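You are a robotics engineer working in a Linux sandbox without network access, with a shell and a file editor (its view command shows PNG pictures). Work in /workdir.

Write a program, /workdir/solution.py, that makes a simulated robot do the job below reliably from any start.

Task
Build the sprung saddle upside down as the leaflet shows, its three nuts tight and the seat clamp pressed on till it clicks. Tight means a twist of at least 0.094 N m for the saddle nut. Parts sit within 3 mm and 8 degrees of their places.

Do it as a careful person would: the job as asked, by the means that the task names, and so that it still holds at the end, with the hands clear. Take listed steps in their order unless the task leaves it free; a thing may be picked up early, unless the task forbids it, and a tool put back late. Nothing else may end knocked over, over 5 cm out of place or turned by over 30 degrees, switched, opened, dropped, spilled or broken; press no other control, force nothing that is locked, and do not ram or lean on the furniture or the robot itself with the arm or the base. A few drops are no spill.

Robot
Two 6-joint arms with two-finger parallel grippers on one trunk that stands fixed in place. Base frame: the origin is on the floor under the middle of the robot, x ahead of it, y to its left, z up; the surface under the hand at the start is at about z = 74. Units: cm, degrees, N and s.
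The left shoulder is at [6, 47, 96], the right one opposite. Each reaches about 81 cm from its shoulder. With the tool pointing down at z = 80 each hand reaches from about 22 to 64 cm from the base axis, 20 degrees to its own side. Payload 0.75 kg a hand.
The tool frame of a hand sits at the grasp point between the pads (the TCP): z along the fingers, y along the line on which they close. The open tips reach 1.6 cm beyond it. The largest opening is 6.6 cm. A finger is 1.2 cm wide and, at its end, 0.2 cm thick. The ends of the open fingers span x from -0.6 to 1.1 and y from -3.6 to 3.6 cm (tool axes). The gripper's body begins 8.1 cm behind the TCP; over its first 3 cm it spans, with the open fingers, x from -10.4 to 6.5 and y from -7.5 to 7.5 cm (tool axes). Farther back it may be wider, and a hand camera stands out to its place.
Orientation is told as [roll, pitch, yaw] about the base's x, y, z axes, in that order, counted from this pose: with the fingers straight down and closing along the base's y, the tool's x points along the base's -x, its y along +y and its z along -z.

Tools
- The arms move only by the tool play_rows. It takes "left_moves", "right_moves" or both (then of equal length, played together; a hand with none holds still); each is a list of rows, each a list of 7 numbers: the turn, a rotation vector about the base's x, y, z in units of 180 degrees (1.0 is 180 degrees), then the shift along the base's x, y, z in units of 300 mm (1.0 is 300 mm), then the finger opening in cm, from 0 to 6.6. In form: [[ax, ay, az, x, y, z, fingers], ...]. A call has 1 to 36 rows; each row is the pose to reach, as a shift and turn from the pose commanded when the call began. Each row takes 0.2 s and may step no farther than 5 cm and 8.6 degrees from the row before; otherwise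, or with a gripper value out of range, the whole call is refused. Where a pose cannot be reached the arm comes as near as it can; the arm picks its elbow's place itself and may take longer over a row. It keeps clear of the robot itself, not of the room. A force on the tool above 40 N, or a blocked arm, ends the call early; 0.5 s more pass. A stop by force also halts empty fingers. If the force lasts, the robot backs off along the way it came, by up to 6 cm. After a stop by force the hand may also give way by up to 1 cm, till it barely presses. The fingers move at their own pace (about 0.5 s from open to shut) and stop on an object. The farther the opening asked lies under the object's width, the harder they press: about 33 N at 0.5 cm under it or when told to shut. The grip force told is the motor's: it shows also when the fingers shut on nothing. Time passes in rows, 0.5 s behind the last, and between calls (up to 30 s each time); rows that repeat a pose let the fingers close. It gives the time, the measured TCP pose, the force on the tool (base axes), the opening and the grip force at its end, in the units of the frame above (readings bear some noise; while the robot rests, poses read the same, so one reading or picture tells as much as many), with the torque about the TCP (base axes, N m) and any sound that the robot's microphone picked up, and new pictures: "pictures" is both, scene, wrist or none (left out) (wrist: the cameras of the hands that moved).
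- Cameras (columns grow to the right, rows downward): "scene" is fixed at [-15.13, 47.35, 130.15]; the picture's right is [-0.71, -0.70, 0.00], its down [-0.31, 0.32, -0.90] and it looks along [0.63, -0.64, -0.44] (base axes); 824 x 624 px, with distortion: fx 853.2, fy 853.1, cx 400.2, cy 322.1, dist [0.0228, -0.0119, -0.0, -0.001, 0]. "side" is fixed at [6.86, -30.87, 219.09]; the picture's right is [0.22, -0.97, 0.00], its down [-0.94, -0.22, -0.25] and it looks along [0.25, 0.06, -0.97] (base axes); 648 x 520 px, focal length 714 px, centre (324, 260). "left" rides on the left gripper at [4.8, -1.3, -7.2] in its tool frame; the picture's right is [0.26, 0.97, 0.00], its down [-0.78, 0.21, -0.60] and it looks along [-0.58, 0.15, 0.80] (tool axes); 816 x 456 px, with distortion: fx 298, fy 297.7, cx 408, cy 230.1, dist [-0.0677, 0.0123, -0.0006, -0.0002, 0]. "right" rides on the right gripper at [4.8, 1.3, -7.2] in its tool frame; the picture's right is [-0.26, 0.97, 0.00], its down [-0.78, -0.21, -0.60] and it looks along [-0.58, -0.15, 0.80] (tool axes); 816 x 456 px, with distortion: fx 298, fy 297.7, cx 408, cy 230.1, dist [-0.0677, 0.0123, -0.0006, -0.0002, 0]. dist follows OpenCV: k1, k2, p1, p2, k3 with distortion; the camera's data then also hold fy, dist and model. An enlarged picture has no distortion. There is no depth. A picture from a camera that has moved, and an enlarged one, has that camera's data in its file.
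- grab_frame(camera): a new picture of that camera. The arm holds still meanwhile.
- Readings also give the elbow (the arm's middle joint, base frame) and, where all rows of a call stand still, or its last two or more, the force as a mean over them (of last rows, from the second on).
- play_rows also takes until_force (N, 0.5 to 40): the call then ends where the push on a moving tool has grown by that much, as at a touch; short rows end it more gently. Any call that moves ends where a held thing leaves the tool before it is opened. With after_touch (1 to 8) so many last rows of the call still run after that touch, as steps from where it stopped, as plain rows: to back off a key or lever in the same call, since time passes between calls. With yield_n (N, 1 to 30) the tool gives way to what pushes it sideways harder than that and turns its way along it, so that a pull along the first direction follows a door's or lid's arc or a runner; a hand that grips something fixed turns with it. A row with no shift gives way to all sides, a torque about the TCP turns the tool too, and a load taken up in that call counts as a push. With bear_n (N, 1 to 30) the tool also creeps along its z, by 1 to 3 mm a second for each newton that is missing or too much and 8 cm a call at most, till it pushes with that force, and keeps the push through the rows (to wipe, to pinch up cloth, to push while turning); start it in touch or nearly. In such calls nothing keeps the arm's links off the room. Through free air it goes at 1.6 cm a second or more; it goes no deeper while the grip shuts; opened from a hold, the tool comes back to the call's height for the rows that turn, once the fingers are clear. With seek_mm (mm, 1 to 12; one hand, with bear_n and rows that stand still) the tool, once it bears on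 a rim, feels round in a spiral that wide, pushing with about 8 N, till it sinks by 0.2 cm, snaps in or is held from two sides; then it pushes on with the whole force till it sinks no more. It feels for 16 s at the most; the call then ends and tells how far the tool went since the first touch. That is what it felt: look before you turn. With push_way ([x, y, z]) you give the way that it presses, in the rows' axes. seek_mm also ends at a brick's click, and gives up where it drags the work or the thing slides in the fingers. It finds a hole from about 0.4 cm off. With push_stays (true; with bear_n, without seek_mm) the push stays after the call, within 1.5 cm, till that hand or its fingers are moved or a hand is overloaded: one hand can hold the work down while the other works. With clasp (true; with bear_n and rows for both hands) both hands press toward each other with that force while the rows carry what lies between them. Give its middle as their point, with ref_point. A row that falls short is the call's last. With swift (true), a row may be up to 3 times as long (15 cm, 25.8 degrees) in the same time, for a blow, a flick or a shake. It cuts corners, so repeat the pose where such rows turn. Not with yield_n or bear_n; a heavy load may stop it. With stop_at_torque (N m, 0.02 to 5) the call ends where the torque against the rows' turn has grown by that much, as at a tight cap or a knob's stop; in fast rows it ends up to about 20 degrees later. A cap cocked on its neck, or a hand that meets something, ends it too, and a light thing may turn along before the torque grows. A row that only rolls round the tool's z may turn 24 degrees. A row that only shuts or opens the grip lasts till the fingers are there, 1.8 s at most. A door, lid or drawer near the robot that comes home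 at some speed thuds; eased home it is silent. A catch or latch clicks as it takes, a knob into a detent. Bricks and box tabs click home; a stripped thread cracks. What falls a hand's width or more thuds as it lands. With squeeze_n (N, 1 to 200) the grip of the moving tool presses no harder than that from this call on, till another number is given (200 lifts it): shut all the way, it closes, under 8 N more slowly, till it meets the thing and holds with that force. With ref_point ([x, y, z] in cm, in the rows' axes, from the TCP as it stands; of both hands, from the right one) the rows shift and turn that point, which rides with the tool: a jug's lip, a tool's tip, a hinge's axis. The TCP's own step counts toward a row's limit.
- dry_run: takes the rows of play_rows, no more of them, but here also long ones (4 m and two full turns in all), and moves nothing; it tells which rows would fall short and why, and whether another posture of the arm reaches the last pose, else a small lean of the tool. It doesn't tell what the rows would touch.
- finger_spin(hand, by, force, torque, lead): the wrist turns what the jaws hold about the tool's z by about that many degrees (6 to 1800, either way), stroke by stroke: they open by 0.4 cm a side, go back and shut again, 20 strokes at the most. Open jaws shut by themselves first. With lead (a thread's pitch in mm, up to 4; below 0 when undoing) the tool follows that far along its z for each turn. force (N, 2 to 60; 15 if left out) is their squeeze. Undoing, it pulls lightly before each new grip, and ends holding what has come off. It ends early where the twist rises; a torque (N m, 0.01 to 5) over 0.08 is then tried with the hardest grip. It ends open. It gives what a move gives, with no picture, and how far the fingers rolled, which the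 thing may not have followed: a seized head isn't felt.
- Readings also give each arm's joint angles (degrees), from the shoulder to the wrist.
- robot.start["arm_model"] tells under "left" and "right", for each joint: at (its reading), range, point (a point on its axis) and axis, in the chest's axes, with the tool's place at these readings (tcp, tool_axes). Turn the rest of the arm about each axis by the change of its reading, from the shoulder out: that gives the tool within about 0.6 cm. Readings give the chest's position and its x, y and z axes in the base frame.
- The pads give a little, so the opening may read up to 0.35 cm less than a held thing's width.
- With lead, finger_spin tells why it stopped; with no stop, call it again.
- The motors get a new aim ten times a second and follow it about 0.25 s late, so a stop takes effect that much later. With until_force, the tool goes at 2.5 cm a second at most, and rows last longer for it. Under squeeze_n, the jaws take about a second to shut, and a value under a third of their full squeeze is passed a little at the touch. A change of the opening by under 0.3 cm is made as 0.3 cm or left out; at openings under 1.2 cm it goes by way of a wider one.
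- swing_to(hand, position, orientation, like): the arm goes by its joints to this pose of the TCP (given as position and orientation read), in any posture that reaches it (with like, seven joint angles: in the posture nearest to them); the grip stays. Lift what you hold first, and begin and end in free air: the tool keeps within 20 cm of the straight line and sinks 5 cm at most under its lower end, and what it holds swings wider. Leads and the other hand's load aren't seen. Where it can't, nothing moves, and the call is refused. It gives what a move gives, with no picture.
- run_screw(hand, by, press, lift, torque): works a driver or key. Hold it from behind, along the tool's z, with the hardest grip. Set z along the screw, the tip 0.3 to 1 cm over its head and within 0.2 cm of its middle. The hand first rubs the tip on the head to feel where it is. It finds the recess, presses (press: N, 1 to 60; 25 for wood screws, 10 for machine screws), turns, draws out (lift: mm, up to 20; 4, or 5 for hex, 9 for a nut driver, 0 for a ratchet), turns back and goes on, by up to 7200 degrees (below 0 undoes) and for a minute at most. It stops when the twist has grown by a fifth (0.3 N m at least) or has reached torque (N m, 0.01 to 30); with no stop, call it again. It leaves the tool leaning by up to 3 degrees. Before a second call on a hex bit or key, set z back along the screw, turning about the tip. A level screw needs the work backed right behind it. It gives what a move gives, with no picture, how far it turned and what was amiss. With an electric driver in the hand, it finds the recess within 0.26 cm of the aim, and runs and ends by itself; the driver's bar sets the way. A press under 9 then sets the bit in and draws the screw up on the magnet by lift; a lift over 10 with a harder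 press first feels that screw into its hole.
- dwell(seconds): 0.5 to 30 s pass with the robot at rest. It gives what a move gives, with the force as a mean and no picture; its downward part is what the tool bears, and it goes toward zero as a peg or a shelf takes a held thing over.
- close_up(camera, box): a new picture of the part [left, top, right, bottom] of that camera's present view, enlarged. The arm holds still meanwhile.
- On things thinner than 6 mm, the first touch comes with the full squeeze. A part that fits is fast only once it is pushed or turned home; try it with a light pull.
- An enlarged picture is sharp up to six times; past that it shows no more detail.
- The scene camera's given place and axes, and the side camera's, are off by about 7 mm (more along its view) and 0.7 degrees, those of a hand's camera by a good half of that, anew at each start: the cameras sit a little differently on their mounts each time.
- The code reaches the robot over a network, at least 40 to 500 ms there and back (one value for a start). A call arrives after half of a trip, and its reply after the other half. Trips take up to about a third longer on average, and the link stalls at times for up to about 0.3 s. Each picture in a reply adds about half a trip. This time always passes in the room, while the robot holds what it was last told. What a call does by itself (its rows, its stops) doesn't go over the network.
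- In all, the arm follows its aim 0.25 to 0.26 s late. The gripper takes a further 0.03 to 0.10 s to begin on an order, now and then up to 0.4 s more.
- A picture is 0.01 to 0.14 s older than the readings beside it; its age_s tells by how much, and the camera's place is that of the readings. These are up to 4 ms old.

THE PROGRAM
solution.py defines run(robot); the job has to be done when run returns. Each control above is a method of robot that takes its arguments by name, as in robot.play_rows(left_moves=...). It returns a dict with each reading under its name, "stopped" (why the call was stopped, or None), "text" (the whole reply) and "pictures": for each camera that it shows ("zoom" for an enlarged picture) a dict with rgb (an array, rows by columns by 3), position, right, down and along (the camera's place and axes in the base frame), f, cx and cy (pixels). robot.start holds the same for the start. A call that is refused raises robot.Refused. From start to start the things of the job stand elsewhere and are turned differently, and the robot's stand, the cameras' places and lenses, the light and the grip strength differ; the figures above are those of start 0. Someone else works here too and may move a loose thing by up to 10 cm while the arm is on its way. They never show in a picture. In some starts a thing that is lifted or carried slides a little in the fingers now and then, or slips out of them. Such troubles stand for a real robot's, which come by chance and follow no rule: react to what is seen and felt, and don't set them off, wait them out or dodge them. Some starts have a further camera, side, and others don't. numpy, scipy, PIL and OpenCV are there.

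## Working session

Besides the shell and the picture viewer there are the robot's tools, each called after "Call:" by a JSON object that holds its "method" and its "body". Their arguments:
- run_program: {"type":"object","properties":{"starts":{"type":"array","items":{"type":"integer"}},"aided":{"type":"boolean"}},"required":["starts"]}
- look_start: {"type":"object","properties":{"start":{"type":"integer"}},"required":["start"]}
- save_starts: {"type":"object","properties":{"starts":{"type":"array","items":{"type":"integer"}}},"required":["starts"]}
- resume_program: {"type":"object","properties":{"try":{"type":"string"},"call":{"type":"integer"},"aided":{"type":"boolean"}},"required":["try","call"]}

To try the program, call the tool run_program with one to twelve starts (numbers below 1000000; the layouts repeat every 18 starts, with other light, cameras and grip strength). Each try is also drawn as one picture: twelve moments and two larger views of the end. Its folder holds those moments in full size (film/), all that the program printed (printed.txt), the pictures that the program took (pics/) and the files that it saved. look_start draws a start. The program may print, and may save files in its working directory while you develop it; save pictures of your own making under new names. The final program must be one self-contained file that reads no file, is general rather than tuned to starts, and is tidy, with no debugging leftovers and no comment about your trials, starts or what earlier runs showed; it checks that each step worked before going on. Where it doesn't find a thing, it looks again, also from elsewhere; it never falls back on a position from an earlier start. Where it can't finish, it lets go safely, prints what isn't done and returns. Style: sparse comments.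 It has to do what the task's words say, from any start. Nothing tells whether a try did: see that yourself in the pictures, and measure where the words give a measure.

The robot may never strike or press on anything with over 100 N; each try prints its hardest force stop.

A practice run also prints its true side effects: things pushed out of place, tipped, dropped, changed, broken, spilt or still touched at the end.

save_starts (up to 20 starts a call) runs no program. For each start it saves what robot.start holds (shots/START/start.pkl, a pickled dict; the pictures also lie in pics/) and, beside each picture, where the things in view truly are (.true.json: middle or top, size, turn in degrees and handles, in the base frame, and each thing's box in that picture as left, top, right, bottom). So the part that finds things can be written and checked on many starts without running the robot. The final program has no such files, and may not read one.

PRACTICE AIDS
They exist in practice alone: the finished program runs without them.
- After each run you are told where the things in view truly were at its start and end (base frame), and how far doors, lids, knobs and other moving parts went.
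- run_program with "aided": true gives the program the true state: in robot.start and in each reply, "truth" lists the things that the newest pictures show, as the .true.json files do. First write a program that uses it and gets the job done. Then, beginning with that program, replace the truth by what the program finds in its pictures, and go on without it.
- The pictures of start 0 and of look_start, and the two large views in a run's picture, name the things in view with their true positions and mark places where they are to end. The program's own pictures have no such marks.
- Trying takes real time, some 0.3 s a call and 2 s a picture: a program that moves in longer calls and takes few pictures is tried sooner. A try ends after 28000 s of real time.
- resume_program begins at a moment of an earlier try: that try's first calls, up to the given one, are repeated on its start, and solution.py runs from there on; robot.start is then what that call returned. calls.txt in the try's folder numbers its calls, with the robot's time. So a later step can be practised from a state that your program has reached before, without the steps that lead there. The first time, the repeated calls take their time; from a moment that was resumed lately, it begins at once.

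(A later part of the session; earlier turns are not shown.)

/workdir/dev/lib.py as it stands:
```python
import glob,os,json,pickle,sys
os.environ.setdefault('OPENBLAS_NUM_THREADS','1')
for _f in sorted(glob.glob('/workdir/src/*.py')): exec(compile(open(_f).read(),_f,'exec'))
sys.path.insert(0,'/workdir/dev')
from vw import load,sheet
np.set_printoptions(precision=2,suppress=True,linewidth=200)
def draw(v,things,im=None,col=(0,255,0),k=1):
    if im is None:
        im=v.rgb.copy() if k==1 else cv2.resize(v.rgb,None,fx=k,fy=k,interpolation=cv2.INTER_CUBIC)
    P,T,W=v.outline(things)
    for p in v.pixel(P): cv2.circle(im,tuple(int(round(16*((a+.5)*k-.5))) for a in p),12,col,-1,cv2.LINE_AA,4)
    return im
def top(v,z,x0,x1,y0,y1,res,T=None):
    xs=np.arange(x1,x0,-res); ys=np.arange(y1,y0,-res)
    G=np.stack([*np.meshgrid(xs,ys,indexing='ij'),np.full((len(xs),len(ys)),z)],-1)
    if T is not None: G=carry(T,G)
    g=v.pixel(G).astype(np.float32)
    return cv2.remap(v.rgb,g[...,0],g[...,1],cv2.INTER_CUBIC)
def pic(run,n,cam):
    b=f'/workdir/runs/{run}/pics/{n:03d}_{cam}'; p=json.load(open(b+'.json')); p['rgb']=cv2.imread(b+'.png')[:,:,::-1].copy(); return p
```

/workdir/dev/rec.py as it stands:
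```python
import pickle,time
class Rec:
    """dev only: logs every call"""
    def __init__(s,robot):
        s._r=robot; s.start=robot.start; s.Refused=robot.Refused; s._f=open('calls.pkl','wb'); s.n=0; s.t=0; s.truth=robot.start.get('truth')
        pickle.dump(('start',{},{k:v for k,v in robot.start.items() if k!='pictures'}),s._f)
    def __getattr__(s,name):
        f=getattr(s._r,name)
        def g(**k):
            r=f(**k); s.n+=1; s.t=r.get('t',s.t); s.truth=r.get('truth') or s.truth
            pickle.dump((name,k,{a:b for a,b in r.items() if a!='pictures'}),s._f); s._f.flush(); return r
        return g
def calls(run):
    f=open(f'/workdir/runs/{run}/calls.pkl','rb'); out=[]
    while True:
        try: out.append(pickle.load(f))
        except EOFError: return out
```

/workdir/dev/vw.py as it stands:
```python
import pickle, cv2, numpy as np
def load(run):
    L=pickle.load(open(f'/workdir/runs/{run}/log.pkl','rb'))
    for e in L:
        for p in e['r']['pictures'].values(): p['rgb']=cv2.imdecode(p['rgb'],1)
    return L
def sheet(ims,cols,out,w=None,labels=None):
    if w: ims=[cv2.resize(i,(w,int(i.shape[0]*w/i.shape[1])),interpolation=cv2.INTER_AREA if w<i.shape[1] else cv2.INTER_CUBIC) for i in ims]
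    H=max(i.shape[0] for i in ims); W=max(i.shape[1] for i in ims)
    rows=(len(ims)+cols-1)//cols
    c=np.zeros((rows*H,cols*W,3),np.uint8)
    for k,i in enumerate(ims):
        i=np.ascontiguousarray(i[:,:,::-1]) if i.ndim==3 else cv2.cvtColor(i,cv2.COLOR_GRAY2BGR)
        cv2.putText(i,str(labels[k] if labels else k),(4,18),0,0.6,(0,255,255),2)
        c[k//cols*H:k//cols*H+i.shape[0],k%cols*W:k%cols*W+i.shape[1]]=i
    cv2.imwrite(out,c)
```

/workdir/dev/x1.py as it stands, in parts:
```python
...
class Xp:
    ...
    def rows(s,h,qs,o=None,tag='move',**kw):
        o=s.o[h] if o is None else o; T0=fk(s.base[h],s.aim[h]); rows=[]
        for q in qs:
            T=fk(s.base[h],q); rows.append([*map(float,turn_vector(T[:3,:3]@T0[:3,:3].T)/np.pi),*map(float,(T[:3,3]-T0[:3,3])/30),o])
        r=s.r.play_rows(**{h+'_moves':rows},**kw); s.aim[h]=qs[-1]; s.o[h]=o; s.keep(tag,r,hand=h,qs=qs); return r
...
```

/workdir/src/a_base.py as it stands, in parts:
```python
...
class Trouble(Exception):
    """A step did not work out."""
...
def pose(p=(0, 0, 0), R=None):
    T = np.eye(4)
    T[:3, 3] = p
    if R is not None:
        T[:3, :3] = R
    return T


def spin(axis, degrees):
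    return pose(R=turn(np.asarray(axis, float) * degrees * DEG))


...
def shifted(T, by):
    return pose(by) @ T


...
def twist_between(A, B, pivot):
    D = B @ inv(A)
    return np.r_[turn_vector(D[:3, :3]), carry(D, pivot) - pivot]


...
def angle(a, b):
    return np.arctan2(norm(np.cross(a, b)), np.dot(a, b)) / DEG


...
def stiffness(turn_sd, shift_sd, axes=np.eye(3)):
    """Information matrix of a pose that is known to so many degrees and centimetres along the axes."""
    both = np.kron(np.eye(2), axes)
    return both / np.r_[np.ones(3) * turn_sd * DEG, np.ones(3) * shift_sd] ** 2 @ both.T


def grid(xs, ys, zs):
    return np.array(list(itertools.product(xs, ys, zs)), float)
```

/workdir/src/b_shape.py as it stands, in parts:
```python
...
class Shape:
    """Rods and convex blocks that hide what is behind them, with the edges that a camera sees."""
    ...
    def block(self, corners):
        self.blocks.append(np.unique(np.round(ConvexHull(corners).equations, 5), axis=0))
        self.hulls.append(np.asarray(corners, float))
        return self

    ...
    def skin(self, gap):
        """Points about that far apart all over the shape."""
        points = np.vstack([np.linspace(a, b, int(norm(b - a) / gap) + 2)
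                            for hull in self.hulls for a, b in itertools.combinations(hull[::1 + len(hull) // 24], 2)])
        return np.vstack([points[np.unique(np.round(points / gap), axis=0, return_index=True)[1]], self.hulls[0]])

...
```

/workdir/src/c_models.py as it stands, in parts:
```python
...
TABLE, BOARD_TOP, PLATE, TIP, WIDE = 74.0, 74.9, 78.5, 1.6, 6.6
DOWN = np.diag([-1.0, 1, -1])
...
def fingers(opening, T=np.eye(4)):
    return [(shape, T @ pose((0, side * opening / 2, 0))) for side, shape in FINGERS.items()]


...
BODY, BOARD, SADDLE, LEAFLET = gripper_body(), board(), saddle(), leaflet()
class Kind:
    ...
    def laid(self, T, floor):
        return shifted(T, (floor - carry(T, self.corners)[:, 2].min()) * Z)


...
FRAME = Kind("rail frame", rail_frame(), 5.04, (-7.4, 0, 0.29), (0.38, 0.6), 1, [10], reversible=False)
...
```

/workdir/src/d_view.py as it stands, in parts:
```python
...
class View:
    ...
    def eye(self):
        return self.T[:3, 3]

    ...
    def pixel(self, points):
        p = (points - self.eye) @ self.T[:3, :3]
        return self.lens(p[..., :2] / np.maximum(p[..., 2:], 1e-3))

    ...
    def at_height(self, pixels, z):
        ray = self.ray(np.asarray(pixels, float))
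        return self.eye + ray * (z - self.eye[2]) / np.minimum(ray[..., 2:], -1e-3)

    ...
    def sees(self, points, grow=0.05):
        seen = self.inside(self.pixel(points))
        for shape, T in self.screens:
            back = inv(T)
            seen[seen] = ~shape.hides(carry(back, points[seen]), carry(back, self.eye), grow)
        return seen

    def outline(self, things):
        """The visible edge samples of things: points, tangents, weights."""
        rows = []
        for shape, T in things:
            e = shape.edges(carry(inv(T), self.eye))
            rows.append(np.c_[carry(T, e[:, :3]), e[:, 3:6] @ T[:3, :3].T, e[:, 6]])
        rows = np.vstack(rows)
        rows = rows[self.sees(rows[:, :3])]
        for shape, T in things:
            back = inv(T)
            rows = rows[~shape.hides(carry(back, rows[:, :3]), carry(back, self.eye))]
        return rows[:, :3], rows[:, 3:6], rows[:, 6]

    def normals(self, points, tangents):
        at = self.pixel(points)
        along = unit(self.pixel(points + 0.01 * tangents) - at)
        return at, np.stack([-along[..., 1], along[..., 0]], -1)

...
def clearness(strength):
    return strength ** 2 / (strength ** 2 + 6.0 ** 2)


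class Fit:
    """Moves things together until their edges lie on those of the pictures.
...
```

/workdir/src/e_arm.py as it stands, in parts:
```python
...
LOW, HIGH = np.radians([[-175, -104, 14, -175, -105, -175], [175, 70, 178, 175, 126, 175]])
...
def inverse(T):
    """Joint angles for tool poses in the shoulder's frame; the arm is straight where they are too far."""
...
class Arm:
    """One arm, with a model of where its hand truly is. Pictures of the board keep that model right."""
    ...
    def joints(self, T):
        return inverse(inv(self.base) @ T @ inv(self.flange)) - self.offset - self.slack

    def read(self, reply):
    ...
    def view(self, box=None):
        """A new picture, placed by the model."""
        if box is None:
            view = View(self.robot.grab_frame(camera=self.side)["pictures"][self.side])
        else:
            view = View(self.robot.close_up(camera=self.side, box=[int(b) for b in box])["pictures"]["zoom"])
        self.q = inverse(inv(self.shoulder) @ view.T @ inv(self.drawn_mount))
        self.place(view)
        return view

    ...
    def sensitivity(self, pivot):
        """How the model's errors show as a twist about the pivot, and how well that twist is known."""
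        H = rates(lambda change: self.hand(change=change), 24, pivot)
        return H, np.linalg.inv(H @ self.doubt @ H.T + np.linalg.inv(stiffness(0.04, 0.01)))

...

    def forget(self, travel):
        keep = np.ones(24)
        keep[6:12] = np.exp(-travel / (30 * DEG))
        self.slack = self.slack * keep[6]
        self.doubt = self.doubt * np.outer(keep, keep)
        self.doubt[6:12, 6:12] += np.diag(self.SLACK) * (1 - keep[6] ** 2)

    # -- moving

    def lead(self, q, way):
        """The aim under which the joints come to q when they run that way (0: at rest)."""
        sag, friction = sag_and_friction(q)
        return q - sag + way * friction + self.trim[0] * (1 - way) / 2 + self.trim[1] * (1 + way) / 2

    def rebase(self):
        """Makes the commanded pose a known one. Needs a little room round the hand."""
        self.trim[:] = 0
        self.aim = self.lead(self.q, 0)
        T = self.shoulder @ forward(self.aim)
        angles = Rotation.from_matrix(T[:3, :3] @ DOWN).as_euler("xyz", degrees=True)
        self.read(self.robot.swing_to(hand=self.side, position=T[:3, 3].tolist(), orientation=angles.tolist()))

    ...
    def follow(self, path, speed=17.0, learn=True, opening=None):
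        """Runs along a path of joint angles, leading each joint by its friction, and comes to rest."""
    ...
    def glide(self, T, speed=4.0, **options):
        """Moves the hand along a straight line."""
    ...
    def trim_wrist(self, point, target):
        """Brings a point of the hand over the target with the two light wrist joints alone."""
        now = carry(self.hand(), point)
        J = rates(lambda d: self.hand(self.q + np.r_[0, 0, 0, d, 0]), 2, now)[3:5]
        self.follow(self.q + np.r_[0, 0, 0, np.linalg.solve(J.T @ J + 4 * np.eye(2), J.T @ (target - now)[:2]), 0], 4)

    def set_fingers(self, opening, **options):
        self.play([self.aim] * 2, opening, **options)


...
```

```bash
cd /workdir; python - <<'EOF'
s=open('src/d_view.py').read()
s=s.replace('''    def outline(self, things):
        """The visible edge samples of things: points, tangents, weights."""
''','''    def box_round(self, point, size):
        """The part of the picture that shows about so many centimetres round the point."""
        half = self.size / self.size[1] * np.clip(self.f[0] * size / norm(point - self.eye), self.size[1] / 6, self.size[1] - 2) / 2
        middle = np.clip(self.pixel(point), half, self.size - half)
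        return [int(v) for v in (*(middle - half), *(middle + half))]

    def cover(self, things):
        """Mask of the pixels that the things take up."""
        mask = np.zeros(self.size[::-1], np.uint8)
        for shape, T in things:
            for hull in shape.hulls:
                points = carry(T, hull)
                points = np.vstack(np.linspace(points, points.mean(0), 8)) if len(hull) < 9 else points
                points = points[(points - self.eye) @ self.T[:3, 2] > 0.3]
                if len(points):
                    cv2.fillConvexPoly(mask, cv2.convexHull(self.pixel(points).clip(-3000, 3000).astype(np.int32)), 1)
        return cv2.dilate(mask, np.ones((3, 3))) > 0

    def outline(self, things, whole=False):
        """The edge samples of things that face the camera and, unless whole, show: points, tangents, weights."""
''').replace("        rows = rows[self.sees(rows[:, :3])]\n","        rows = rows if whole else rows[self.sees(rows[:, :3])]\n")
s+='''

class Scan:
    """The picture's edges sorted by direction, for trying an outline at many places."""

    def __init__(self, view, slop):
        self.view = view
        gx, gy = (cv2.Sobel(view.tone, cv2.CV_32F, *order, scale=1 / 8) for order in ((1, 0), (0, 1)))
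        a, b = (gx * gx - gy * gy).sum(2), 2 * (gx * gy).sum(2)
        self.clear = clearness(np.hypot(a, b) ** 0.5) * ~view.cover(view.screens)
        double = np.arctan2(b, a)
        layers = np.array([cv2.dilate(self.clear * np.maximum(np.cos(double - k * np.pi / 4), 0) ** 2, round_brush(slop))
                           for k in range(8)], np.float32)
        layers = np.array([cv2.GaussianBlur(layer, (0, 0), slop / 2) for layer in layers - 0.7 * layers.mean(0)])
        layers[:, view.cover(view.screens)] = 0.1
        self.layers = np.pad(layers, ((0, 0), (1, 1), (1, 1)), constant_values=0.1)

    def scores(self, things, shifts, samples=60):
        points, tangents, weight = self.view.outline(things, whole=True)
        pick = np.searchsorted(np.cumsum(weight), (np.arange(samples) + 0.5) / samples * weight.sum())
        _, normal = self.view.normals(points[pick], tangents[pick])
        layer = np.round(np.arctan2(normal[:, 1], normal[:, 0]) * 8 / np.pi).astype(int) % 8
        at = (self.view.pixel(points[pick] + shifts[:, None]) + 1.5).clip(0, self.view.size + 1).astype(int)
        return self.layers[layer, at[..., 1], at[..., 0]].mean(1)


def round_brush(r):
    return cv2.getStructuringElement(cv2.MORPH_ELLIPSE, (2 * r + 1,) * 2)
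'''
open('src/d_view.py','w').write(s)
s=open('src/e_arm.py').read()
s=s.replace("box=[int(b) for b in box]","box=box")
s=s.replace('''    # -- moving
''','''    def find_mount(self):
        """Finds the camera's true seat on the hand from the edges of the fingers."""
        sights = []
        for opening in (1.5, WIDE):
            self.set_fingers(opening)
            view = self.view()
            view.T, view.screens = self.drawn_mount, []
            view.tone = np.log(cv2.GaussianBlur(view.rgb.astype(np.float32), (0, 0), 0.7) + 12) * 90
            sights.append((view, fingers(self.opening)))
        starts = np.c_[np.zeros((7, 3)), 0.35 * np.vstack([0 * Z, np.eye(3), -np.eye(3)])]
        fit = best(Fit(sights, self.drawn_mount[:3, 3], stiffness(0.4, 0.3), (24, 14, 8, 5, 3, 3), start) for start in starts)
        self.mount = inv(fit.move) @ self.drawn_mount
        return fit.score

    # -- moving
''')
open('src/e_arm.py','w').write(s)
s=open('src/d_view.py').read()
s=s.replace('''class Scan:''','''def best(fits):
    return max(fits, key=lambda fit: fit.score)


class Scan:''')
open('src/d_view.py','w').write(s)
EOF
cat > src/f_site.py <<'EOF'


# ---------------------------------------------------------------- the work place

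class Part:
    def __init__(self, kind, T):
        self.kind, self.T, self.fitted = kind, T, False

    @property
    def thing(self):
        return self.kind.shape, self.T

    @property
    def place(self):
        return self.T[:3, 3]


class Relief:
    """Height of everything over the table, widened by several margins."""

    CELL, CORNER, SIZE = 0.2, np.array([-60, -85]), np.array([600, 850])

    def __init__(self, things):
        self.maps = {0: np.full(self.SIZE, TABLE, np.float32)}
        for hull in sorted((carry(T, hull) for shape, T in things for hull in shape.hulls), key=lambda h: h[:, 2].max()):
            cv2.fillConvexPoly(self.maps[0], cv2.convexHull(self.cells(hull)[:, ::-1].copy()), float(hull[:, 2].max()))

    def cells(self, points):
        return ((points[..., :2] - self.CORNER) / self.CELL + 0.5).clip(0, self.SIZE - 1).astype(np.int32)

    def height(self, points, margin=0):
        if margin not in self.maps:
            self.maps[margin] = cv2.dilate(self.maps[0], round_brush(round(margin / self.CELL)))
        cells = self.cells(points)
        return self.maps[margin][cells[..., 0], cells[..., 1]]

    def room(self, points, margin):
        """The least height of a set of points over what is near them."""
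        return (points[..., 2] - self.height(points, margin)).min(-1)


def floor_under(point):
    x, y = point[:2]
    if abs(y - 1) < np.interp(x, (-12, -5, -1, 4, 8, 11), (1, 2.3, 4.2, 8, 9, 6), left=-1, right=-1):
        return PLATE
    return BOARD_TOP if abs(x) < 15 and abs(y) < 32.5 else TABLE


def at_rest(kind, T):
    """The pose of rest on a level floor that T is close to, or None."""
    for rest in kind.rests:
        heading = T[:2, 2 if abs(rest[2, 2]) < 0.9 else 0]
        guess = pose(T[:3, 3]) @ spin(Z, np.arctan2(heading[1], heading[0]) / DEG) @ rest
        off = min(angle(guess[:3, 2], side * T[:3, 2]) for side in (1, -1))
        guess = kind.laid(guess, floor_under(T[:3, 3]))
        if off < 6 and abs(guess[2, 3] - T[2, 3]) < 0.3 and kind is not FRAME:
            return guess
    return None


class Site:
    """What is known about the board, the saddle, the leaflet and the parts."""

    def __init__(self):
        self.nest = [(BOARD, np.eye(4)), (SADDLE, np.eye(4))]
        self.furniture, self.parts = [], []

    def things(self, without=()):
        return [part.thing for part in self.parts if part not in without]

    def relief(self, *without):
        return Relief(self.nest + self.furniture + self.things(without))

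    def look(self, arm):
        view = arm.view()
        self.register(arm, view)
        return view

    def register(self, arm, view, starts=(None,)):
        """Corrects the arm's model by where the board and the saddle show in the picture."""
        view.screens += self.things([arm.held])
        pivot = carry(view.T, 20 * Z)
        H, prior = arm.sensitivity(pivot)
        spread = np.sqrt(np.diag(np.linalg.inv(prior))) * view.f[0] / [1, 1, 1, 20, 20, 20]
        widest = np.clip(4 * spread.max(), 5, 16)
        reaches = np.geomspace(widest, 3, 2 + int(widest / 4)).round().astype(int)
        fit = best(Fit([(view, self.nest)], pivot, prior, reaches, start) for start in starts)
        good = fit.score > 0.35 and fit.count > 40
        if good:
            arm.correct(fit, H, prior)
        arm.place(view)
        return fit.score if good else 0.0

    def find_board(self, arm):
        """Searches the arm's picture for the saddle, and counts the arm's place from the board from then on."""
        view = arm.view()
        scan, middle = Scan(view, 4), view.at_height(view.centre, TABLE) * [1, 1, 0]
        shifts = grid(np.arange(-22, 22, 0.6), np.arange(-30, 30, 0.6), [0])
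        found = []
        for yaw in np.arange(-32, 33, 4):
            T = pose(middle) @ spin(Z, yaw)
            scores = scan.scores([(SADDLE, T)], shifts, 120)
            found.append((scores.max(), shifted(T, shifts[scores.argmax()])))
        base, doubt, fits = arm.base, arm.doubt, []
        arm.doubt = doubt.copy()
        arm.doubt[14:17, 14:17] += np.diag([8 * DEG, 8, 8]) ** 2
        for _, T in sorted(found, key=lambda f: -f[0])[:4]:
            arm.base = inv(T) @ base
            arm.place(view)
            pivot = carry(view.T, 20 * Z)
            fit = Fit([(view, self.nest)], pivot, arm.sensitivity(pivot)[1], (20, 16, 12, 8, 6, 4, 3))
            fits.append((fit.score, arm.base, fit.twist))
        score, arm.base, twist = max(fits, key=lambda f: f[0])
        arm.place(view)
        if score > 0.42 and self.register(arm, view, [twist]):
            return score
        arm.base, arm.doubt = base, doubt
        arm.place(view)
        return 0.0
EOF
cat > src/g_plan.py <<'EOF'


# ---------------------------------------------------------------- planning

def hand_room(relief, hands, opening, margin):
    """Room under the fingers and under the gripper's body at each of the hand poses."""
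    tips = np.vstack([carry(T, shape.skin(0.5)) for shape, T in fingers(opening)])
    return relief.room(carry(hands, tips[tips[:, 2] > -5.1]), margin), relief.room(carry(hands, BODY.skin(2.0)), margin + 1)


def posture_cost(arm, hands):
    q = arm.joints(hands) / DEG
    bend = np.maximum(q[..., 2] - 11.2, 1)
    cost = (40 / bend) ** 2 + (q[..., 3] / 50) ** 2 + (q[..., 5] / 170) ** 4 + (np.maximum(40 - q[..., 4], 0) / 12) ** 2
    return np.where((q > LOW / DEG + 6).all(-1) & (q < HIGH / DEG - 6).all(-1), cost, np.inf)


def hand_costs(arm, relief, hands, opening, rise):
    """How awkward it is to work at each hand pose, coming down to it from so far above."""
    cost = posture_cost(arm, hands) + 0.3 * posture_cost(arm, shifted(hands, rise * Z)) + 40 * hands[..., 2, 1] ** 2
    usable = (cost < 14) & (hands[..., 2, 2] < -0.5)
    cost[~usable] = np.inf
    if usable.any():
        tips, body = hand_room(relief, hands[usable], opening, 0.2)
        near = np.minimum(*hand_room(relief, hands[usable], opening, 0.6))
        cost[usable] += np.where((tips > 0.05) & (body > 0.4), 2.0 * (near < 0) + np.maximum(2 - body, 0), np.inf)
    return cost


def route(arm, relief, goal, opening):
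    """A way by the joints to the goal, lifted and drawn in just enough to clear everything."""
    ends = np.array([arm.q, goal])
    lifts = np.radians([[0, -up, pull, 0, -pull / 2, 0] for up in (0, 3, 6, 10, 15, 22, 32) for pull in (0, 16)])
    lifts[:, 1] -= lifts[:, 2] * 0.65
    options = sorted(itertools.product(lifts, lifts), key=lambda pair: norm(pair[0]) + norm(pair[1]))
    choice = (np.inf, None)
    for a, b in options:
        effort = norm(a) + norm(b)
        if effort > choice[0]:
            break
        stops = np.array([ends[0], ends[0] + a, ends[1] + b, ends[1]])
        if (stops[1:3] < LOW).any() or (stops[1:3] > HIGH).any():
            continue
        path = np.vstack([np.linspace(p, q, 2 + int(norm((q - p) * [55, 55, 40, 20, 20, 11]) / 1.5))
                          for p, q in itertools.pairwise(stops)])
        hands = arm.hand(path)
        room = np.minimum(*hand_room(relief, hands, opening, 1.0))
        if arm.held:
            room = np.minimum(room, relief.room(carry(hands @ arm.grip, arm.held.kind.shape.skin(1.0)), 1.0))
        away = np.minimum(*(norm(hands[:, :3, 3] - hands[k, :3, 3], axis=1) for k in (0, -1)))
        wanted = np.minimum(1.8, min(room[0], room[-1]) - 0.3 + 0.7 * away)
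        cost = effort + 2 * np.maximum(wanted - room, 0).max()
        if cost < choice[0]:
            choice = (cost, stops[1:])
    if choice[0] > 4:
        raise Trouble(f"no free way for the {arm.side} arm")
    return choice[1]


def vantage(arm, relief, target, distance, used=()):
    """A hand pose whose camera faces the target, if possible from another side than those used."""
    turns = np.array([spin(Z, yaw) @ spin(Y, lean) @ spin(X, tilt) @ pose(R=DOWN) for yaw in range(0, 360, 20)
                      for lean in (-10, 10, 30) for tilt in (-20, 0, 20)])
    sight = turns[:, :3, :3] @ arm.mount[:3, 2]
    hands = turns.copy()
    hands[:, :3, 3] = target - distance * sight - turns[:, :3, :3] @ arm.mount[:3, 3]
    cost = posture_cost(arm, hands) + 4 * (1 + sight[:, 2])
    for other in used:
        cost += 6 * np.maximum(0.7 - norm(sight - other, axis=1), 0)
    cost[np.minimum(*hand_room(relief, hands, WIDE, 2.0)) < 2.5] = np.inf
    return (hands[cost.argmin()], cost.min()) if cost.min() < 15 else (None, np.inf)
EOF
cat > src/h_job.py <<'EOF'


# ---------------------------------------------------------------- the job

class Job:
    def __init__(self, robot):
        self.robot, self.site = robot, Site()
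        self.left, self.right = self.arms = [Arm(robot, side) for side in ("left", "right")]
        self.working = None

    # -- getting about

    def parking(self, arm):
        return inverse(inv(arm.shoulder) @ pose((28, 48 * arm.sign, 106), DOWN))

    def park(self, arm):
        arm.follow(route(arm, self.site.relief(arm.held), self.parking(arm), arm.opening))
        self.working = None

    def travel(self, arm, hand, opening=None):
        if self.working not in (None, arm):
            self.park(self.working)
        self.working = arm
        path = route(arm, self.site.relief(arm.held), arm.joints(hand), max(arm.opening, opening or 0))
        arm.follow(path, opening=opening, learn=False)

    def settle(self, arm, hand, point, across=0.05, height=0.15, tries=8):
        """Brings the hand to a pose, until the given point of it is within the tolerances."""
        target = carry(hand, point)
        for k in range(tries):
            miss = carry(arm.hand(), point) - target
            if k and abs(miss[2]) < height and norm(miss[:2]) < across:
                return True
            if k and abs(miss[2]) < height and norm(miss[:2]) < 0.25:
                arm.trim_wrist(point, target)
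            else:
                arm.glide(hand)
        return False

    # -- getting to know the place

    def begin(self):
        for arm in self.arms:
            arm.rebase()
            arm.follow(inverse(inv(arm.shoulder) @ pose((30, 30 * arm.sign, 108), DOWN)), learn=False)
        for arm in self.arms:
            print(arm.side, "mount", arm.find_mount())
        views = {}
        for arm in self.arms:
            for x, y, yaw in ((28, -8 * (arm is self.right), 0), (28, -22, 0), (32, 8, 0), (34, -8, 40), (34, -8, -40)):
                arm.follow(inverse(inv(arm.shoulder) @ pose((x, y if arm is self.right else max(y, -8), 104)) @ spin(Z, yaw) @ pose(R=DOWN)), learn=False)
                if self.site.find_board(arm):
                    break
            else:
                raise Trouble("the saddle is nowhere to be seen")
            self.working = arm
            self.site.furniture = [(ROBOT, arm.base @ inv(arm.shoulder))]
            views[arm] = []
            for y in (12, 30, 30):
                used = [view.T[:3, 2] for view in views[arm][-1:]]
                hand, _ = vantage(arm, Relief(self.site.nest + self.site.furniture + [(UNKNOWN, np.eye(4))]), np.array([-2, y * arm.sign, BOARD_TOP]), 28, used)
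                self.travel(arm, hand)
                views[arm].append(self.site.look(arm))
            self.park(arm)
        return views
EOF
cat >> src/c_models.py <<'EOF'
ROBOT = Shape(1.0).block(grid((-20, 17), (-70, 70), (TABLE, 83.5)))
UNKNOWN = Shape(1.0).block(grid((-25, 45), (-70, 70), (TABLE, 81))).block(grid((22, 45), (-40, 45), (TABLE, 102)))
EOF
cat > dev/dbg.py <<'EOF'
import lib
from lib import *
from rec import Rec
import time
G=vars(lib); LOGF=open('log.txt','w'); NOW=[None]; NF=[0]
def say(*a): print(f'[{NOW[0].n if NOW[0] else 0} {NOW[0].t if NOW[0] else 0:.0f}s]',*a,file=LOGF,flush=True)
G['print']=say; G['say']=say
def snap(view,things,tag,cols=((0,255,0),(255,0,255),(0,255,255))):
    im=view.rgb.copy()
    for t,c in zip(things,cols):
        if t: im=draw(view,t,im,c)
    os.makedirs('dbg',exist_ok=True); cv2.putText(im,tag,(5,im.shape[0]-8),0,.6,(255,255,0),2)
    cv2.imwrite(f'dbg/{NOW[0].n:04d}_{tag.split()[0]}.jpg',im[:,:,::-1],[cv2.IMWRITE_JPEG_QUALITY,88])
G['snap']=snap
_c=Arm.correct
def correct(s,fit,H,prior):
    say('   reg',s.side,round(fit.score,2),fit.count,(fit.twist[:3]/DEG).round(2),(fit.twist[3:]*10).round(1),'chi',round(fit.twist@prior@fit.twist,1)); _c(s,fit,H,prior)
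Arm.correct=correct
def wrap(robot): NOW[0]=Rec(robot); return NOW[0]
EOF
cat > solution.py <<'EOF'
import sys; sys.path.insert(0,'/workdir/dev')
from dbg import *
def run(robot):
    robot=wrap(robot); job=Job(robot); views=job.begin()
    for a in job.arms: say(a.side,a.offset/DEG,inv(a.base@inv(a.shoulder))[:3,3],twist_between(a.drawn_mount,a.mount,a.mount[:3,3])*[57,57,57,1,1,1])
    pickle.dump([(a.side,v) for a in views for v in views[a] if not v.screens.clear()],open('views.pkl','wb'))
    say('cpu',time.process_time())
EOF
python - <<'EOF'
import sys; sys.path.insert(0,'/workdir/dev')
from lib import *
import time
for n in range(18):
    r=pickle.load(open(f'/workdir/shots/{n}/start.pkl','rb'))
    class R:
        start=r
        def grab_frame(camera): return r
    A=Arm(R,'right'); t=time.time(); sc=Site().find_board(A); print(n,round(sc,2),inv(A.base@inv(A.shoulder))[:3,3],round(time.time()-t,1))
EOF
```

```text
0 0.7 [ 45.58 -20.82   0.04] 2.3
1 0.65 [ 40.35 -18.64  -0.38] 2.0
2 0.68 [ 45.44 -13.03  -0.24] 2.2
3 0.67 [44.46 -7.31  0.03] 2.1
4 0.69 [ 39.27 -17.88   0.15] 2.0
5 0.75 [ 44.36 -22.89  -0.04] 1.9
6 0.75 [ 40.22 -15.86  -0.06] 2.1
7 0.73 [ 45.36 -11.79  -0.05] 2.1
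8 0.74 [ 48.4  -16.99   0.23] 2.1
9 0.67 [ 44.83 -18.14  -0.37] 2.3
10 0.72 [ 37.69 -15.96  -0.05] 2.0
11 0.64 [ 49.08 -12.66  -0.38] 2.5
12 0.73 [ 45.26 -23.88   0.11] 2.1
13 0.69 [ 44.66 -11.93  -0.1 ] 2.3
14 0.67 [ 43.92 -11.97  -0.15] 2.1
15 0.64 [ 39.39 -16.75  -0.09] 2.2
16 0.63 [ 39.73 -22.22   0.03] 2.0
17 0.7 [ 44.54 -12.84   0.02] 2.2
```

Call:
{"method": "run_program", "body": {"starts": [1,3,5,8,14,16]}}

```text
start 1: the program ran to its end; ended at 59 s after 30 calls; force stops 0; side effects: none; picture: runs/010_start1/film.png
truly, at the start (base frame, cm): spring cushion middle [27.0, 22.2, 74.4], turned -61.0 degrees; coil spring middle [60.2, 12.3, 75.7], turned 89.0 degrees; saddle washer middle [36.0, 12.0, 75.8], turned -90.0 degrees; spring cushion middle [36.6, -0.3, 75.3], turned -68.0 degrees; coil spring middle [46.6, 0.6, 77.4], turned 21.0 degrees; saddle washer middle [36.0, 6.5, 75.8], turned -90.0 degrees; nose spacer middle [37.5, -28.9, 76.4], turned 139.0 degrees; rail frame middle [39.5, -46.4, 75.3], turned 128.0 degrees; saddle nut middle [29.0, 12.0, 76.0], turned -90.0 degrees; saddle nut middle [29.0, 6.5, 76.0], turned -90.0 degrees; saddle nut middle [29.0, 1.0, 76.0], turned -90.0 degrees; seat clamp middle [29.5, -29.5, 76.6], turned -90.0 degrees; saddle top middle [39.1, -16.0, 80.5], turned -90.0 degrees; saddle board middle [39.5, -17.0, 76.4], turned -90.0 degrees; saddle leaflet middle [68.8, -13.9, 87.3], turned -92.0 degrees
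truly, at the end (base frame, cm): spring cushion middle [27.0, 22.2, 74.4], turned -61.0 degrees; coil spring middle [60.2, 12.3, 75.7], turned 89.0 degrees; saddle washer middle [36.0, 12.0, 75.8], turned -90.0 degrees; spring cushion middle [36.6, -0.3, 75.3], turned -68.0 degrees; coil spring middle [46.6, 0.6, 77.4], turned 21.0 degrees; saddle washer middle [36.0, 6.5, 75.8], turned -90.0 degrees; nose spacer middle [37.5, -28.9, 76.4], turned 139.0 degrees; rail frame middle [39.5, -46.4, 75.3], turned 128.0 degrees; saddle nut middle [29.0, 12.0, 76.0], turned -90.0 degrees; saddle nut middle [29.0, 6.5, 76.0], turned -90.0 degrees; saddle nut middle [29.0, 1.0, 76.0], turned -90.0 degrees; seat clamp middle [29.5, -29.5, 76.6], turned -90.0 degrees

start 3: the program ran to its end; ended at 54 s after 30 calls; force stops 0; side effects: none; picture: runs/010_start3/film.png
truly, at the start (base frame, cm): spring cushion middle [39.7, 32.3, 74.4], turned 131.0 degrees; coil spring middle [55.3, 33.3, 76.5], turned -68.0 degrees; saddle washer middle [41.0, 22.0, 75.8], turned -90.0 degrees; spring cushion middle [50.4, 11.5, 75.3], turned 103.0 degrees; coil spring middle [56.1, 8.9, 77.4], turned 86.0 degrees; saddle washer middle [41.0, 16.5, 75.8], turned -90.0 degrees; nose spacer middle [27.5, 19.1, 75.0], turned -90.0 degrees; rail frame middle [41.2, -35.9, 75.4], turned -118.0 degrees; saddle nut middle [34.0, 22.0, 76.0], turned -90.0 degrees; saddle nut middle [34.0, 16.5, 76.0], turned -90.0 degrees; saddle nut middle [34.0, 11.0, 76.0], turned -90.0 degrees; seat clamp middle [32.1, -20.6, 76.3], turned 29.0 degrees; saddle top middle [44.1, -6.0, 80.5], turned -90.0 degrees; saddle board middle [44.5, -7.0, 76.4], turned -90.0 degrees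; saddle leaflet middle [74.3, 0.4, 87.3], turned -98.0 degrees
truly, at the end (base frame, cm): spring cushion middle [39.7, 32.3, 74.4], turned 131.0 degrees; coil spring middle [55.3, 33.3, 76.5], turned -68.0 degrees; saddle washer middle [41.0, 22.0, 75.8], turned -90.0 degrees; spring cushion middle [50.4, 11.5, 75.3], turned 103.0 degrees; coil spring middle [56.1, 8.9, 77.4], turned 86.0 degrees; saddle washer middle [41.0, 16.5, 75.8], turned -90.0 degrees; nose spacer middle [27.5, 19.1, 75.0], turned -90.0 degrees; rail frame middle [41.2, -35.9, 75.4], turned -118.0 degrees; saddle nut middle [34.0, 22.0, 76.0], turned -90.0 degrees; saddle nut middle [34.0, 16.5, 76.0], turned -90.0 degrees; saddle nut middle [34.0, 11.0, 76.0], turned -90.0 degrees; seat clamp middle [32.1, -20.6, 76.3], turned 29.0 degrees

start 5: the program ran to its end; ended at 86 s after 38 calls; force stops 0; side effects: none; picture: runs/010_start5/film.png
truly, at the start (base frame, cm): spring cushion middle [45.5, 14.3, 74.4], turned 61.0 degrees; coil spring middle [58.4, 15.5, 75.7], turned 1.0 degrees; saddle washer middle [41.0, 7.0, 75.8], turned -90.0 degrees; spring cushion middle [43.7, -7.4, 75.3], turned 169.0 degrees; coil spring middle [55.2, -6.5, 77.4], turned -71.0 degrees; saddle washer middle [41.0, 1.5, 75.8], turned -90.0 degrees; nose spacer middle [28.0, -4.4, 75.0], turned -88.0 degrees; rail frame middle [45.0, -56.3, 74.9], turned -11.0 degrees; saddle nut middle [34.0, 7.0, 76.0], turned -90.0 degrees; saddle nut middle [34.0, 1.5, 76.0], turned -90.0 degrees; saddle nut middle [34.0, -4.0, 76.0], turned -90.0 degrees; seat clamp middle [30.6, -37.6, 76.4], turned -134.0 degrees; saddle top middle [44.1, -21.0, 80.5], turned -90.0 degrees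; saddle board middle [44.5, -22.0, 76.4], turned -90.0 degrees; saddle leaflet middle [74.3, -13.2, 87.3], turned -85.0 degrees
truly, at the end (base frame, cm): spring cushion middle [45.5, 14.3, 74.4], turned 61.0 degrees; coil spring middle [58.4, 15.5, 75.7], turned 1.0 degrees; saddle washer middle [41.0, 7.0, 75.8], turned -90.0 degrees; spring cushion middle [43.7, -7.4, 75.3], turned 169.0 degrees; coil spring middle [55.2, -6.5, 77.4], turned -71.0 degrees; saddle washer middle [41.0, 1.5, 75.8], turned -90.0 degrees; nose spacer middle [28.0, -4.4, 75.0], turned -88.0 degrees; rail frame middle [45.0, -56.3, 74.9], turned -11.0 degrees; saddle nut middle [34.0, 7.0, 76.0], turned -90.0 degrees; saddle nut middle [34.0, 1.5, 76.0], turned -90.0 degrees; saddle nut middle [34.0, -4.0, 76.0], turned -90.0 degrees; seat clamp middle [30.6, -37.6, 76.4], turned -134.0 degrees; saddle board middle [44.5, -22.0, 76.4], turned -90.0 degrees; saddle top middle [44.1, -21.0, 80.5], turned -90.0 degrees

start 8: the program ran to its end; ended at 64 s after 32 calls; force stops 0; side effects: none; picture: runs/010_start8/film.png
truly, at the start (base frame, cm): spring cushion middle [52.6, 15.1, 75.3], turned 12.0 degrees; coil spring middle [39.6, 19.8, 76.5], turned 135.0 degrees; saddle washer middle [46.0, 12.0, 75.8], turned -90.0 degrees; spring cushion middle [54.2, 1.5, 75.3], turned 0.0 degrees; coil spring middle [59.9, -0.6, 77.4], turned 104.0 degrees; saddle washer middle [46.0, 6.5, 75.8], turned -90.0 degrees; nose spacer middle [31.7, -17.7, 75.0], turned -89.0 degrees; rail frame middle [43.8, -44.5, 75.4], turned -70.0 degrees; saddle nut middle [39.0, 12.0, 76.0], turned -90.0 degrees; saddle nut middle [39.0, 6.5, 76.0], turned -90.0 degrees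; saddle nut middle [39.0, 1.0, 76.0], turned -90.0 degrees; seat clamp middle [39.5, -29.5, 76.6], turned -90.0 degrees; saddle top middle [49.1, -16.0, 80.5], turned -90.0 degrees; saddle board middle [49.5, -17.0, 76.4], turned -90.0 degrees
truly, at the end (base frame, cm): spring cushion middle [52.6, 15.1, 75.3], turned 12.0 degrees; coil spring middle [39.6, 19.8, 76.5], turned 135.0 degrees; saddle washer middle [46.0, 12.0, 75.8], turned -90.0 degrees; spring cushion middle [54.2, 1.5, 75.3], turned 0.0 degrees; coil spring middle [59.9, -0.6, 77.4], turned 104.0 degrees; saddle washer middle [46.0, 6.5, 75.8], turned -90.0 degrees; nose spacer middle [31.7, -17.7, 75.0], turned -89.0 degrees; rail frame middle [43.8, -44.5, 75.4], turned -70.0 degrees; saddle nut middle [39.0, 12.0, 76.0], turned -90.0 degrees; saddle nut middle [39.0, 6.5, 76.0], turned -90.0 degrees; saddle nut middle [39.0, 1.0, 76.0], turned -90.0 degrees; seat clamp middle [39.5, -29.5, 76.6], turned -90.0 degrees

start 14: the program ran to its end; ended at 61 s after 30 calls; force stops 0; side effects: none; picture: runs/010_start14/film.png
truly, at the start (base frame, cm): spring cushion middle [59.9, 19.2, 75.2], turned -94.0 degrees; coil spring middle [35.0, 27.7, 76.5], turned -85.0 degrees; saddle washer middle [41.0, 17.0, 75.8], turned -90.0 degrees; spring cushion middle [45.4, 10.8, 75.3], turned 2.0 degrees; coil spring middle [55.7, 8.7, 77.4], turned -90.0 degrees; saddle washer middle [41.0, 11.5, 75.8], turned -90.0 degrees; nose spacer middle [27.0, 1.7, 75.0], turned 89.0 degrees; rail frame middle [44.0, -42.6, 75.6], turned 74.0 degrees; saddle nut middle [34.0, 17.0, 76.0], turned -90.0 degrees; saddle nut middle [34.0, 11.5, 76.0], turned -90.0 degrees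; saddle nut middle [34.0, 6.0, 76.0], turned -90.0 degrees; seat clamp middle [34.5, -24.5, 76.6], turned -90.0 degrees; saddle top middle [44.1, -11.0, 80.5], turned -90.0 degrees; saddle board middle [44.5, -12.0, 76.4], turned -90.0 degrees; saddle leaflet middle [71.5, -10.5, 87.3], turned -90.0 degrees
truly, at the end (base frame, cm): spring cushion middle [59.9, 19.2, 75.2], turned -94.0 degrees; coil spring middle [35.0, 27.7, 76.5], turned -85.0 degrees; saddle washer middle [41.0, 17.0, 75.8], turned -90.0 degrees; spring cushion middle [45.4, 10.8, 75.3], turned 2.0 degrees; coil spring middle [55.7, 8.7, 77.4], turned -90.0 degrees; saddle washer middle [41.0, 11.5, 75.8], turned -90.0 degrees; nose spacer middle [27.0, 1.7, 75.0], turned 89.0 degrees; rail frame middle [44.0, -42.6, 75.6], turned 74.0 degrees; saddle nut middle [34.0, 17.0, 76.0], turned -90.0 degrees; saddle nut middle [34.0, 11.5, 76.0], turned -90.0 degrees; saddle nut middle [34.0, 6.0, 76.0], turned -90.0 degrees; seat clamp middle [34.5, -24.5, 76.6], turned -90.0 degrees

start 16: the program ran to its end; ended at 83 s after 38 calls; force stops 0; side effects: none; picture: runs/010_start16/film.png
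truly, at the start (base frame, cm): spring cushion middle [50.0, 6.8, 75.3], turned 156.0 degrees; coil spring middle [54.3, 14.9, 76.5], turned -76.0 degrees; saddle washer middle [36.0, 7.0, 75.8], turned -90.0 degrees; spring cushion middle [42.8, 4.3, 75.3], turned -21.0 degrees; coil spring middle [47.7, -6.5, 77.4], turned -177.0 degrees; saddle washer middle [36.0, 1.5, 75.8], turned -90.0 degrees; nose spacer middle [43.4, -7.6, 76.4], turned 84.0 degrees; rail frame middle [44.8, -55.3, 74.9], turned -12.0 degrees; saddle nut middle [29.0, 7.0, 76.0], turned -90.0 degrees; saddle nut middle [29.0, 1.5, 76.0], turned -90.0 degrees; saddle nut middle [29.0, -4.0, 76.0], turned -90.0 degrees; seat clamp middle [44.2, -37.7, 76.3], turned -91.0 degrees; saddle top middle [39.1, -21.0, 80.5], turned -90.0 degrees; saddle board middle [39.5, -22.0, 76.4], turned -90.0 degrees; saddle leaflet middle [66.5, -15.8, 87.3], turned -90.0 degrees
truly, at the end (base frame, cm): spring cushion middle [50.0, 6.8, 75.3], turned 156.0 degrees; coil spring middle [54.3, 14.9, 76.5], turned -76.0 degrees; saddle washer middle [36.0, 7.0, 75.8], turned -90.0 degrees; spring cushion middle [42.8, 4.3, 75.3], turned -21.0 degrees; coil spring middle [47.7, -6.5, 77.4], turned -177.0 degrees; saddle washer middle [36.0, 1.5, 75.8], turned -90.0 degrees; nose spacer middle [43.4, -7.6, 76.4], turned 84.0 degrees; rail frame middle [44.8, -55.3, 74.9], turned -12.0 degrees; saddle nut middle [29.0, 7.0, 76.0], turned -90.0 degrees; saddle nut middle [29.0, 1.5, 76.0], turned -90.0 degrees; saddle nut middle [29.0, -4.0, 76.0], turned -90.0 degrees; seat clamp middle [44.2, -37.7, 76.3], turned -91.0 degrees; saddle top middle [39.1, -21.0, 80.5], turned -90.0 degrees; saddle board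 middle [39.5, -22.0, 76.4], turned -90.0 degrees
```

```bash
cd /workdir; cat runs/010_start3/log.txt runs/010_start16/log.txt; tail -qn3 runs/010_start{1,5,8,14}/log.txt
```

```text
[8 10s] left mount 0.7346707363374346
[12 13s] right mount 0.7697735122776226
[14 16s]    reg left 0.71 1171 [ 2.44 -3.89  4.63] [-23.  -29.7  -1.3] chi 3.3
[16 22s]    reg left 0.43 1058 [-0.07 -1.47 -0.03] [-3.5  3.1 -0.7] chi 9.5
[18 28s]    reg left 0.58 1018 [-0.21 -0.6   0.37] [6.1 3.  2.3] chi 11.3
[20 31s]    reg left 0.48 323 [0.26 0.09 0.16] [-0.7  2.3  1.1] chi 7.7
[23 37s]    reg right 0.71 1446 [-0.27 -0.37  1.31] [-2.4 -3.   0.3] chi 0.0
[25 42s]    reg right 0.66 954 [-0.11  0.07  0.15] [-3.3 -1.2 -0.3] chi 0.7
[27 47s]    reg right 0.76 269 [-0.14 -0.02  0.05] [-0.   1.1  0.1] chi 0.7
[29 51s]    reg right 0.71 561 [-0.01 -0.03  0.01] [ 0.1 -0.4  0.2] chi 0.3
[30 54s] left [-0.04 -0.72 -0.44 -5.06  1.12 -0.55] [43.63 -8.83  0.4 ] [-0.17  0.02  0.29  0.36 -0.31 -0.33]
[30 54s] right [-0.    0.34 -0.16  0.75 -0.01  1.22] [44.07 -6.89 -0.23] [ 0.28 -0.03 -0.26 -0.01  0.37  0.17]
[30 54s] cpu 6.921151412
[8 9s] left mount 0.7575591204993483
[12 13s] right mount 0.7024585674001977
[22 36s]    reg left 0.73 1022 [-0.89  1.7   4.98] [-4.4 -5.2  2.6] chi 1.2
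[24 44s]    reg left 0.74 1131 [-0.19 -0.23 -0.16] [-7.2  3.6 -0.8] chi 6.1
[26 53s]    reg left 0.36 556 [0.14 0.14 0.07] [-6.1 -2.8 -0.3] chi 10.4
[28 58s]    reg left 0.6 918 [ 0.36 -0.06 -0.05] [ 0.3  2.8 -0.6] chi 5.8
[31 66s]    reg right 0.6 1267 [-2.15  1.07 -1.65] [ 7.   8.2 -1.4] chi 0.6
[33 72s]    reg right 0.72 823 [ 1.31  0.78 -0.46] [-11.4   0.4   0.6] chi 1.7
[35 76s]    reg right 0.65 609 [-0.04 -0.03 -0.07] [-2.2 -1.6  0.1] chi 2.1
[37 80s]    reg right 0.73 340 [-0.02 -0.   -0.02] [-0.4 -0.6  0.9] chi 1.5
[38 82s] left [-0.06  0.12 -1.16  1.9   1.14  0.01] [ 40.37 -22.15   0.85] [ 0.38 -0.19 -0.28  0.5  -0.03 -0.61]
[38 82s] right [ 0.04 -0.16  0.18  0.31 -2.76  2.2 ] [ 40.5  -22.    -0.06] [-0.13 -0.09  0.01 -0.22  0.41  0.03]
[38 82s] cpu 15.643824693
[30 59s] left [0.06 0.31 0.68 1.35 1.   1.26] [ 39.31 -16.87  -0.81] [-0.28 -0.16  0.15 -0.11 -0.09 -0.45]
[30 59s] right [-0.03 -0.21 -0.3  -3.31  0.78 -1.89] [ 40.19 -17.59   0.35] [-0.17 -0.25 -0.38 -0.01  0.25 -0.62]
[30 59s] cpu 6.858460129
[38 86s] left [ 0.01  0.05  0.37 -1.96 -0.44 -0.65] [ 43.27 -22.68  -0.09] [ 0.02  0.38  0.18  0.36  0.22 -0.18]
[38 86s] right [ 0.05  0.43 -0.48 -3.01  1.56  1.19] [ 44.53 -22.91  -0.12] [-0.14 -0.05 -0.07 -0.27  0.07  0.07]
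[38 86s] cpu 15.156467564
[32 64s] left [-0.   -0.03  0.12  0.41 -0.19  1.57] [ 49.65 -16.88  -0.  ] [ 0.28  0.35 -0.01  0.51  0.02 -0.53]
[32 64s] right [-0.03  1.32 -0.86  1.71  2.41 -1.3 ] [ 48.58 -16.88  -0.78] [ 0.07 -0.22 -0.08 -0.83  0.09  0.57]
[32 64s] cpu 8.956851497
[30 61s] left [ 0.03  0.09 -0.17  3.85  1.33  2.66] [ 45.58 -11.33   0.23] [ 0.26  0.25 -0.23 -0.01  0.06  0.09]
[30 61s] right [-0.01  0.34 -0.22  2.95  0.84 -1.24] [ 43.47 -11.43  -0.31] [-0.01 -0.32 -0.27  0.03  0.28 -0.18]
[30 61s] cpu 6.66639428
```

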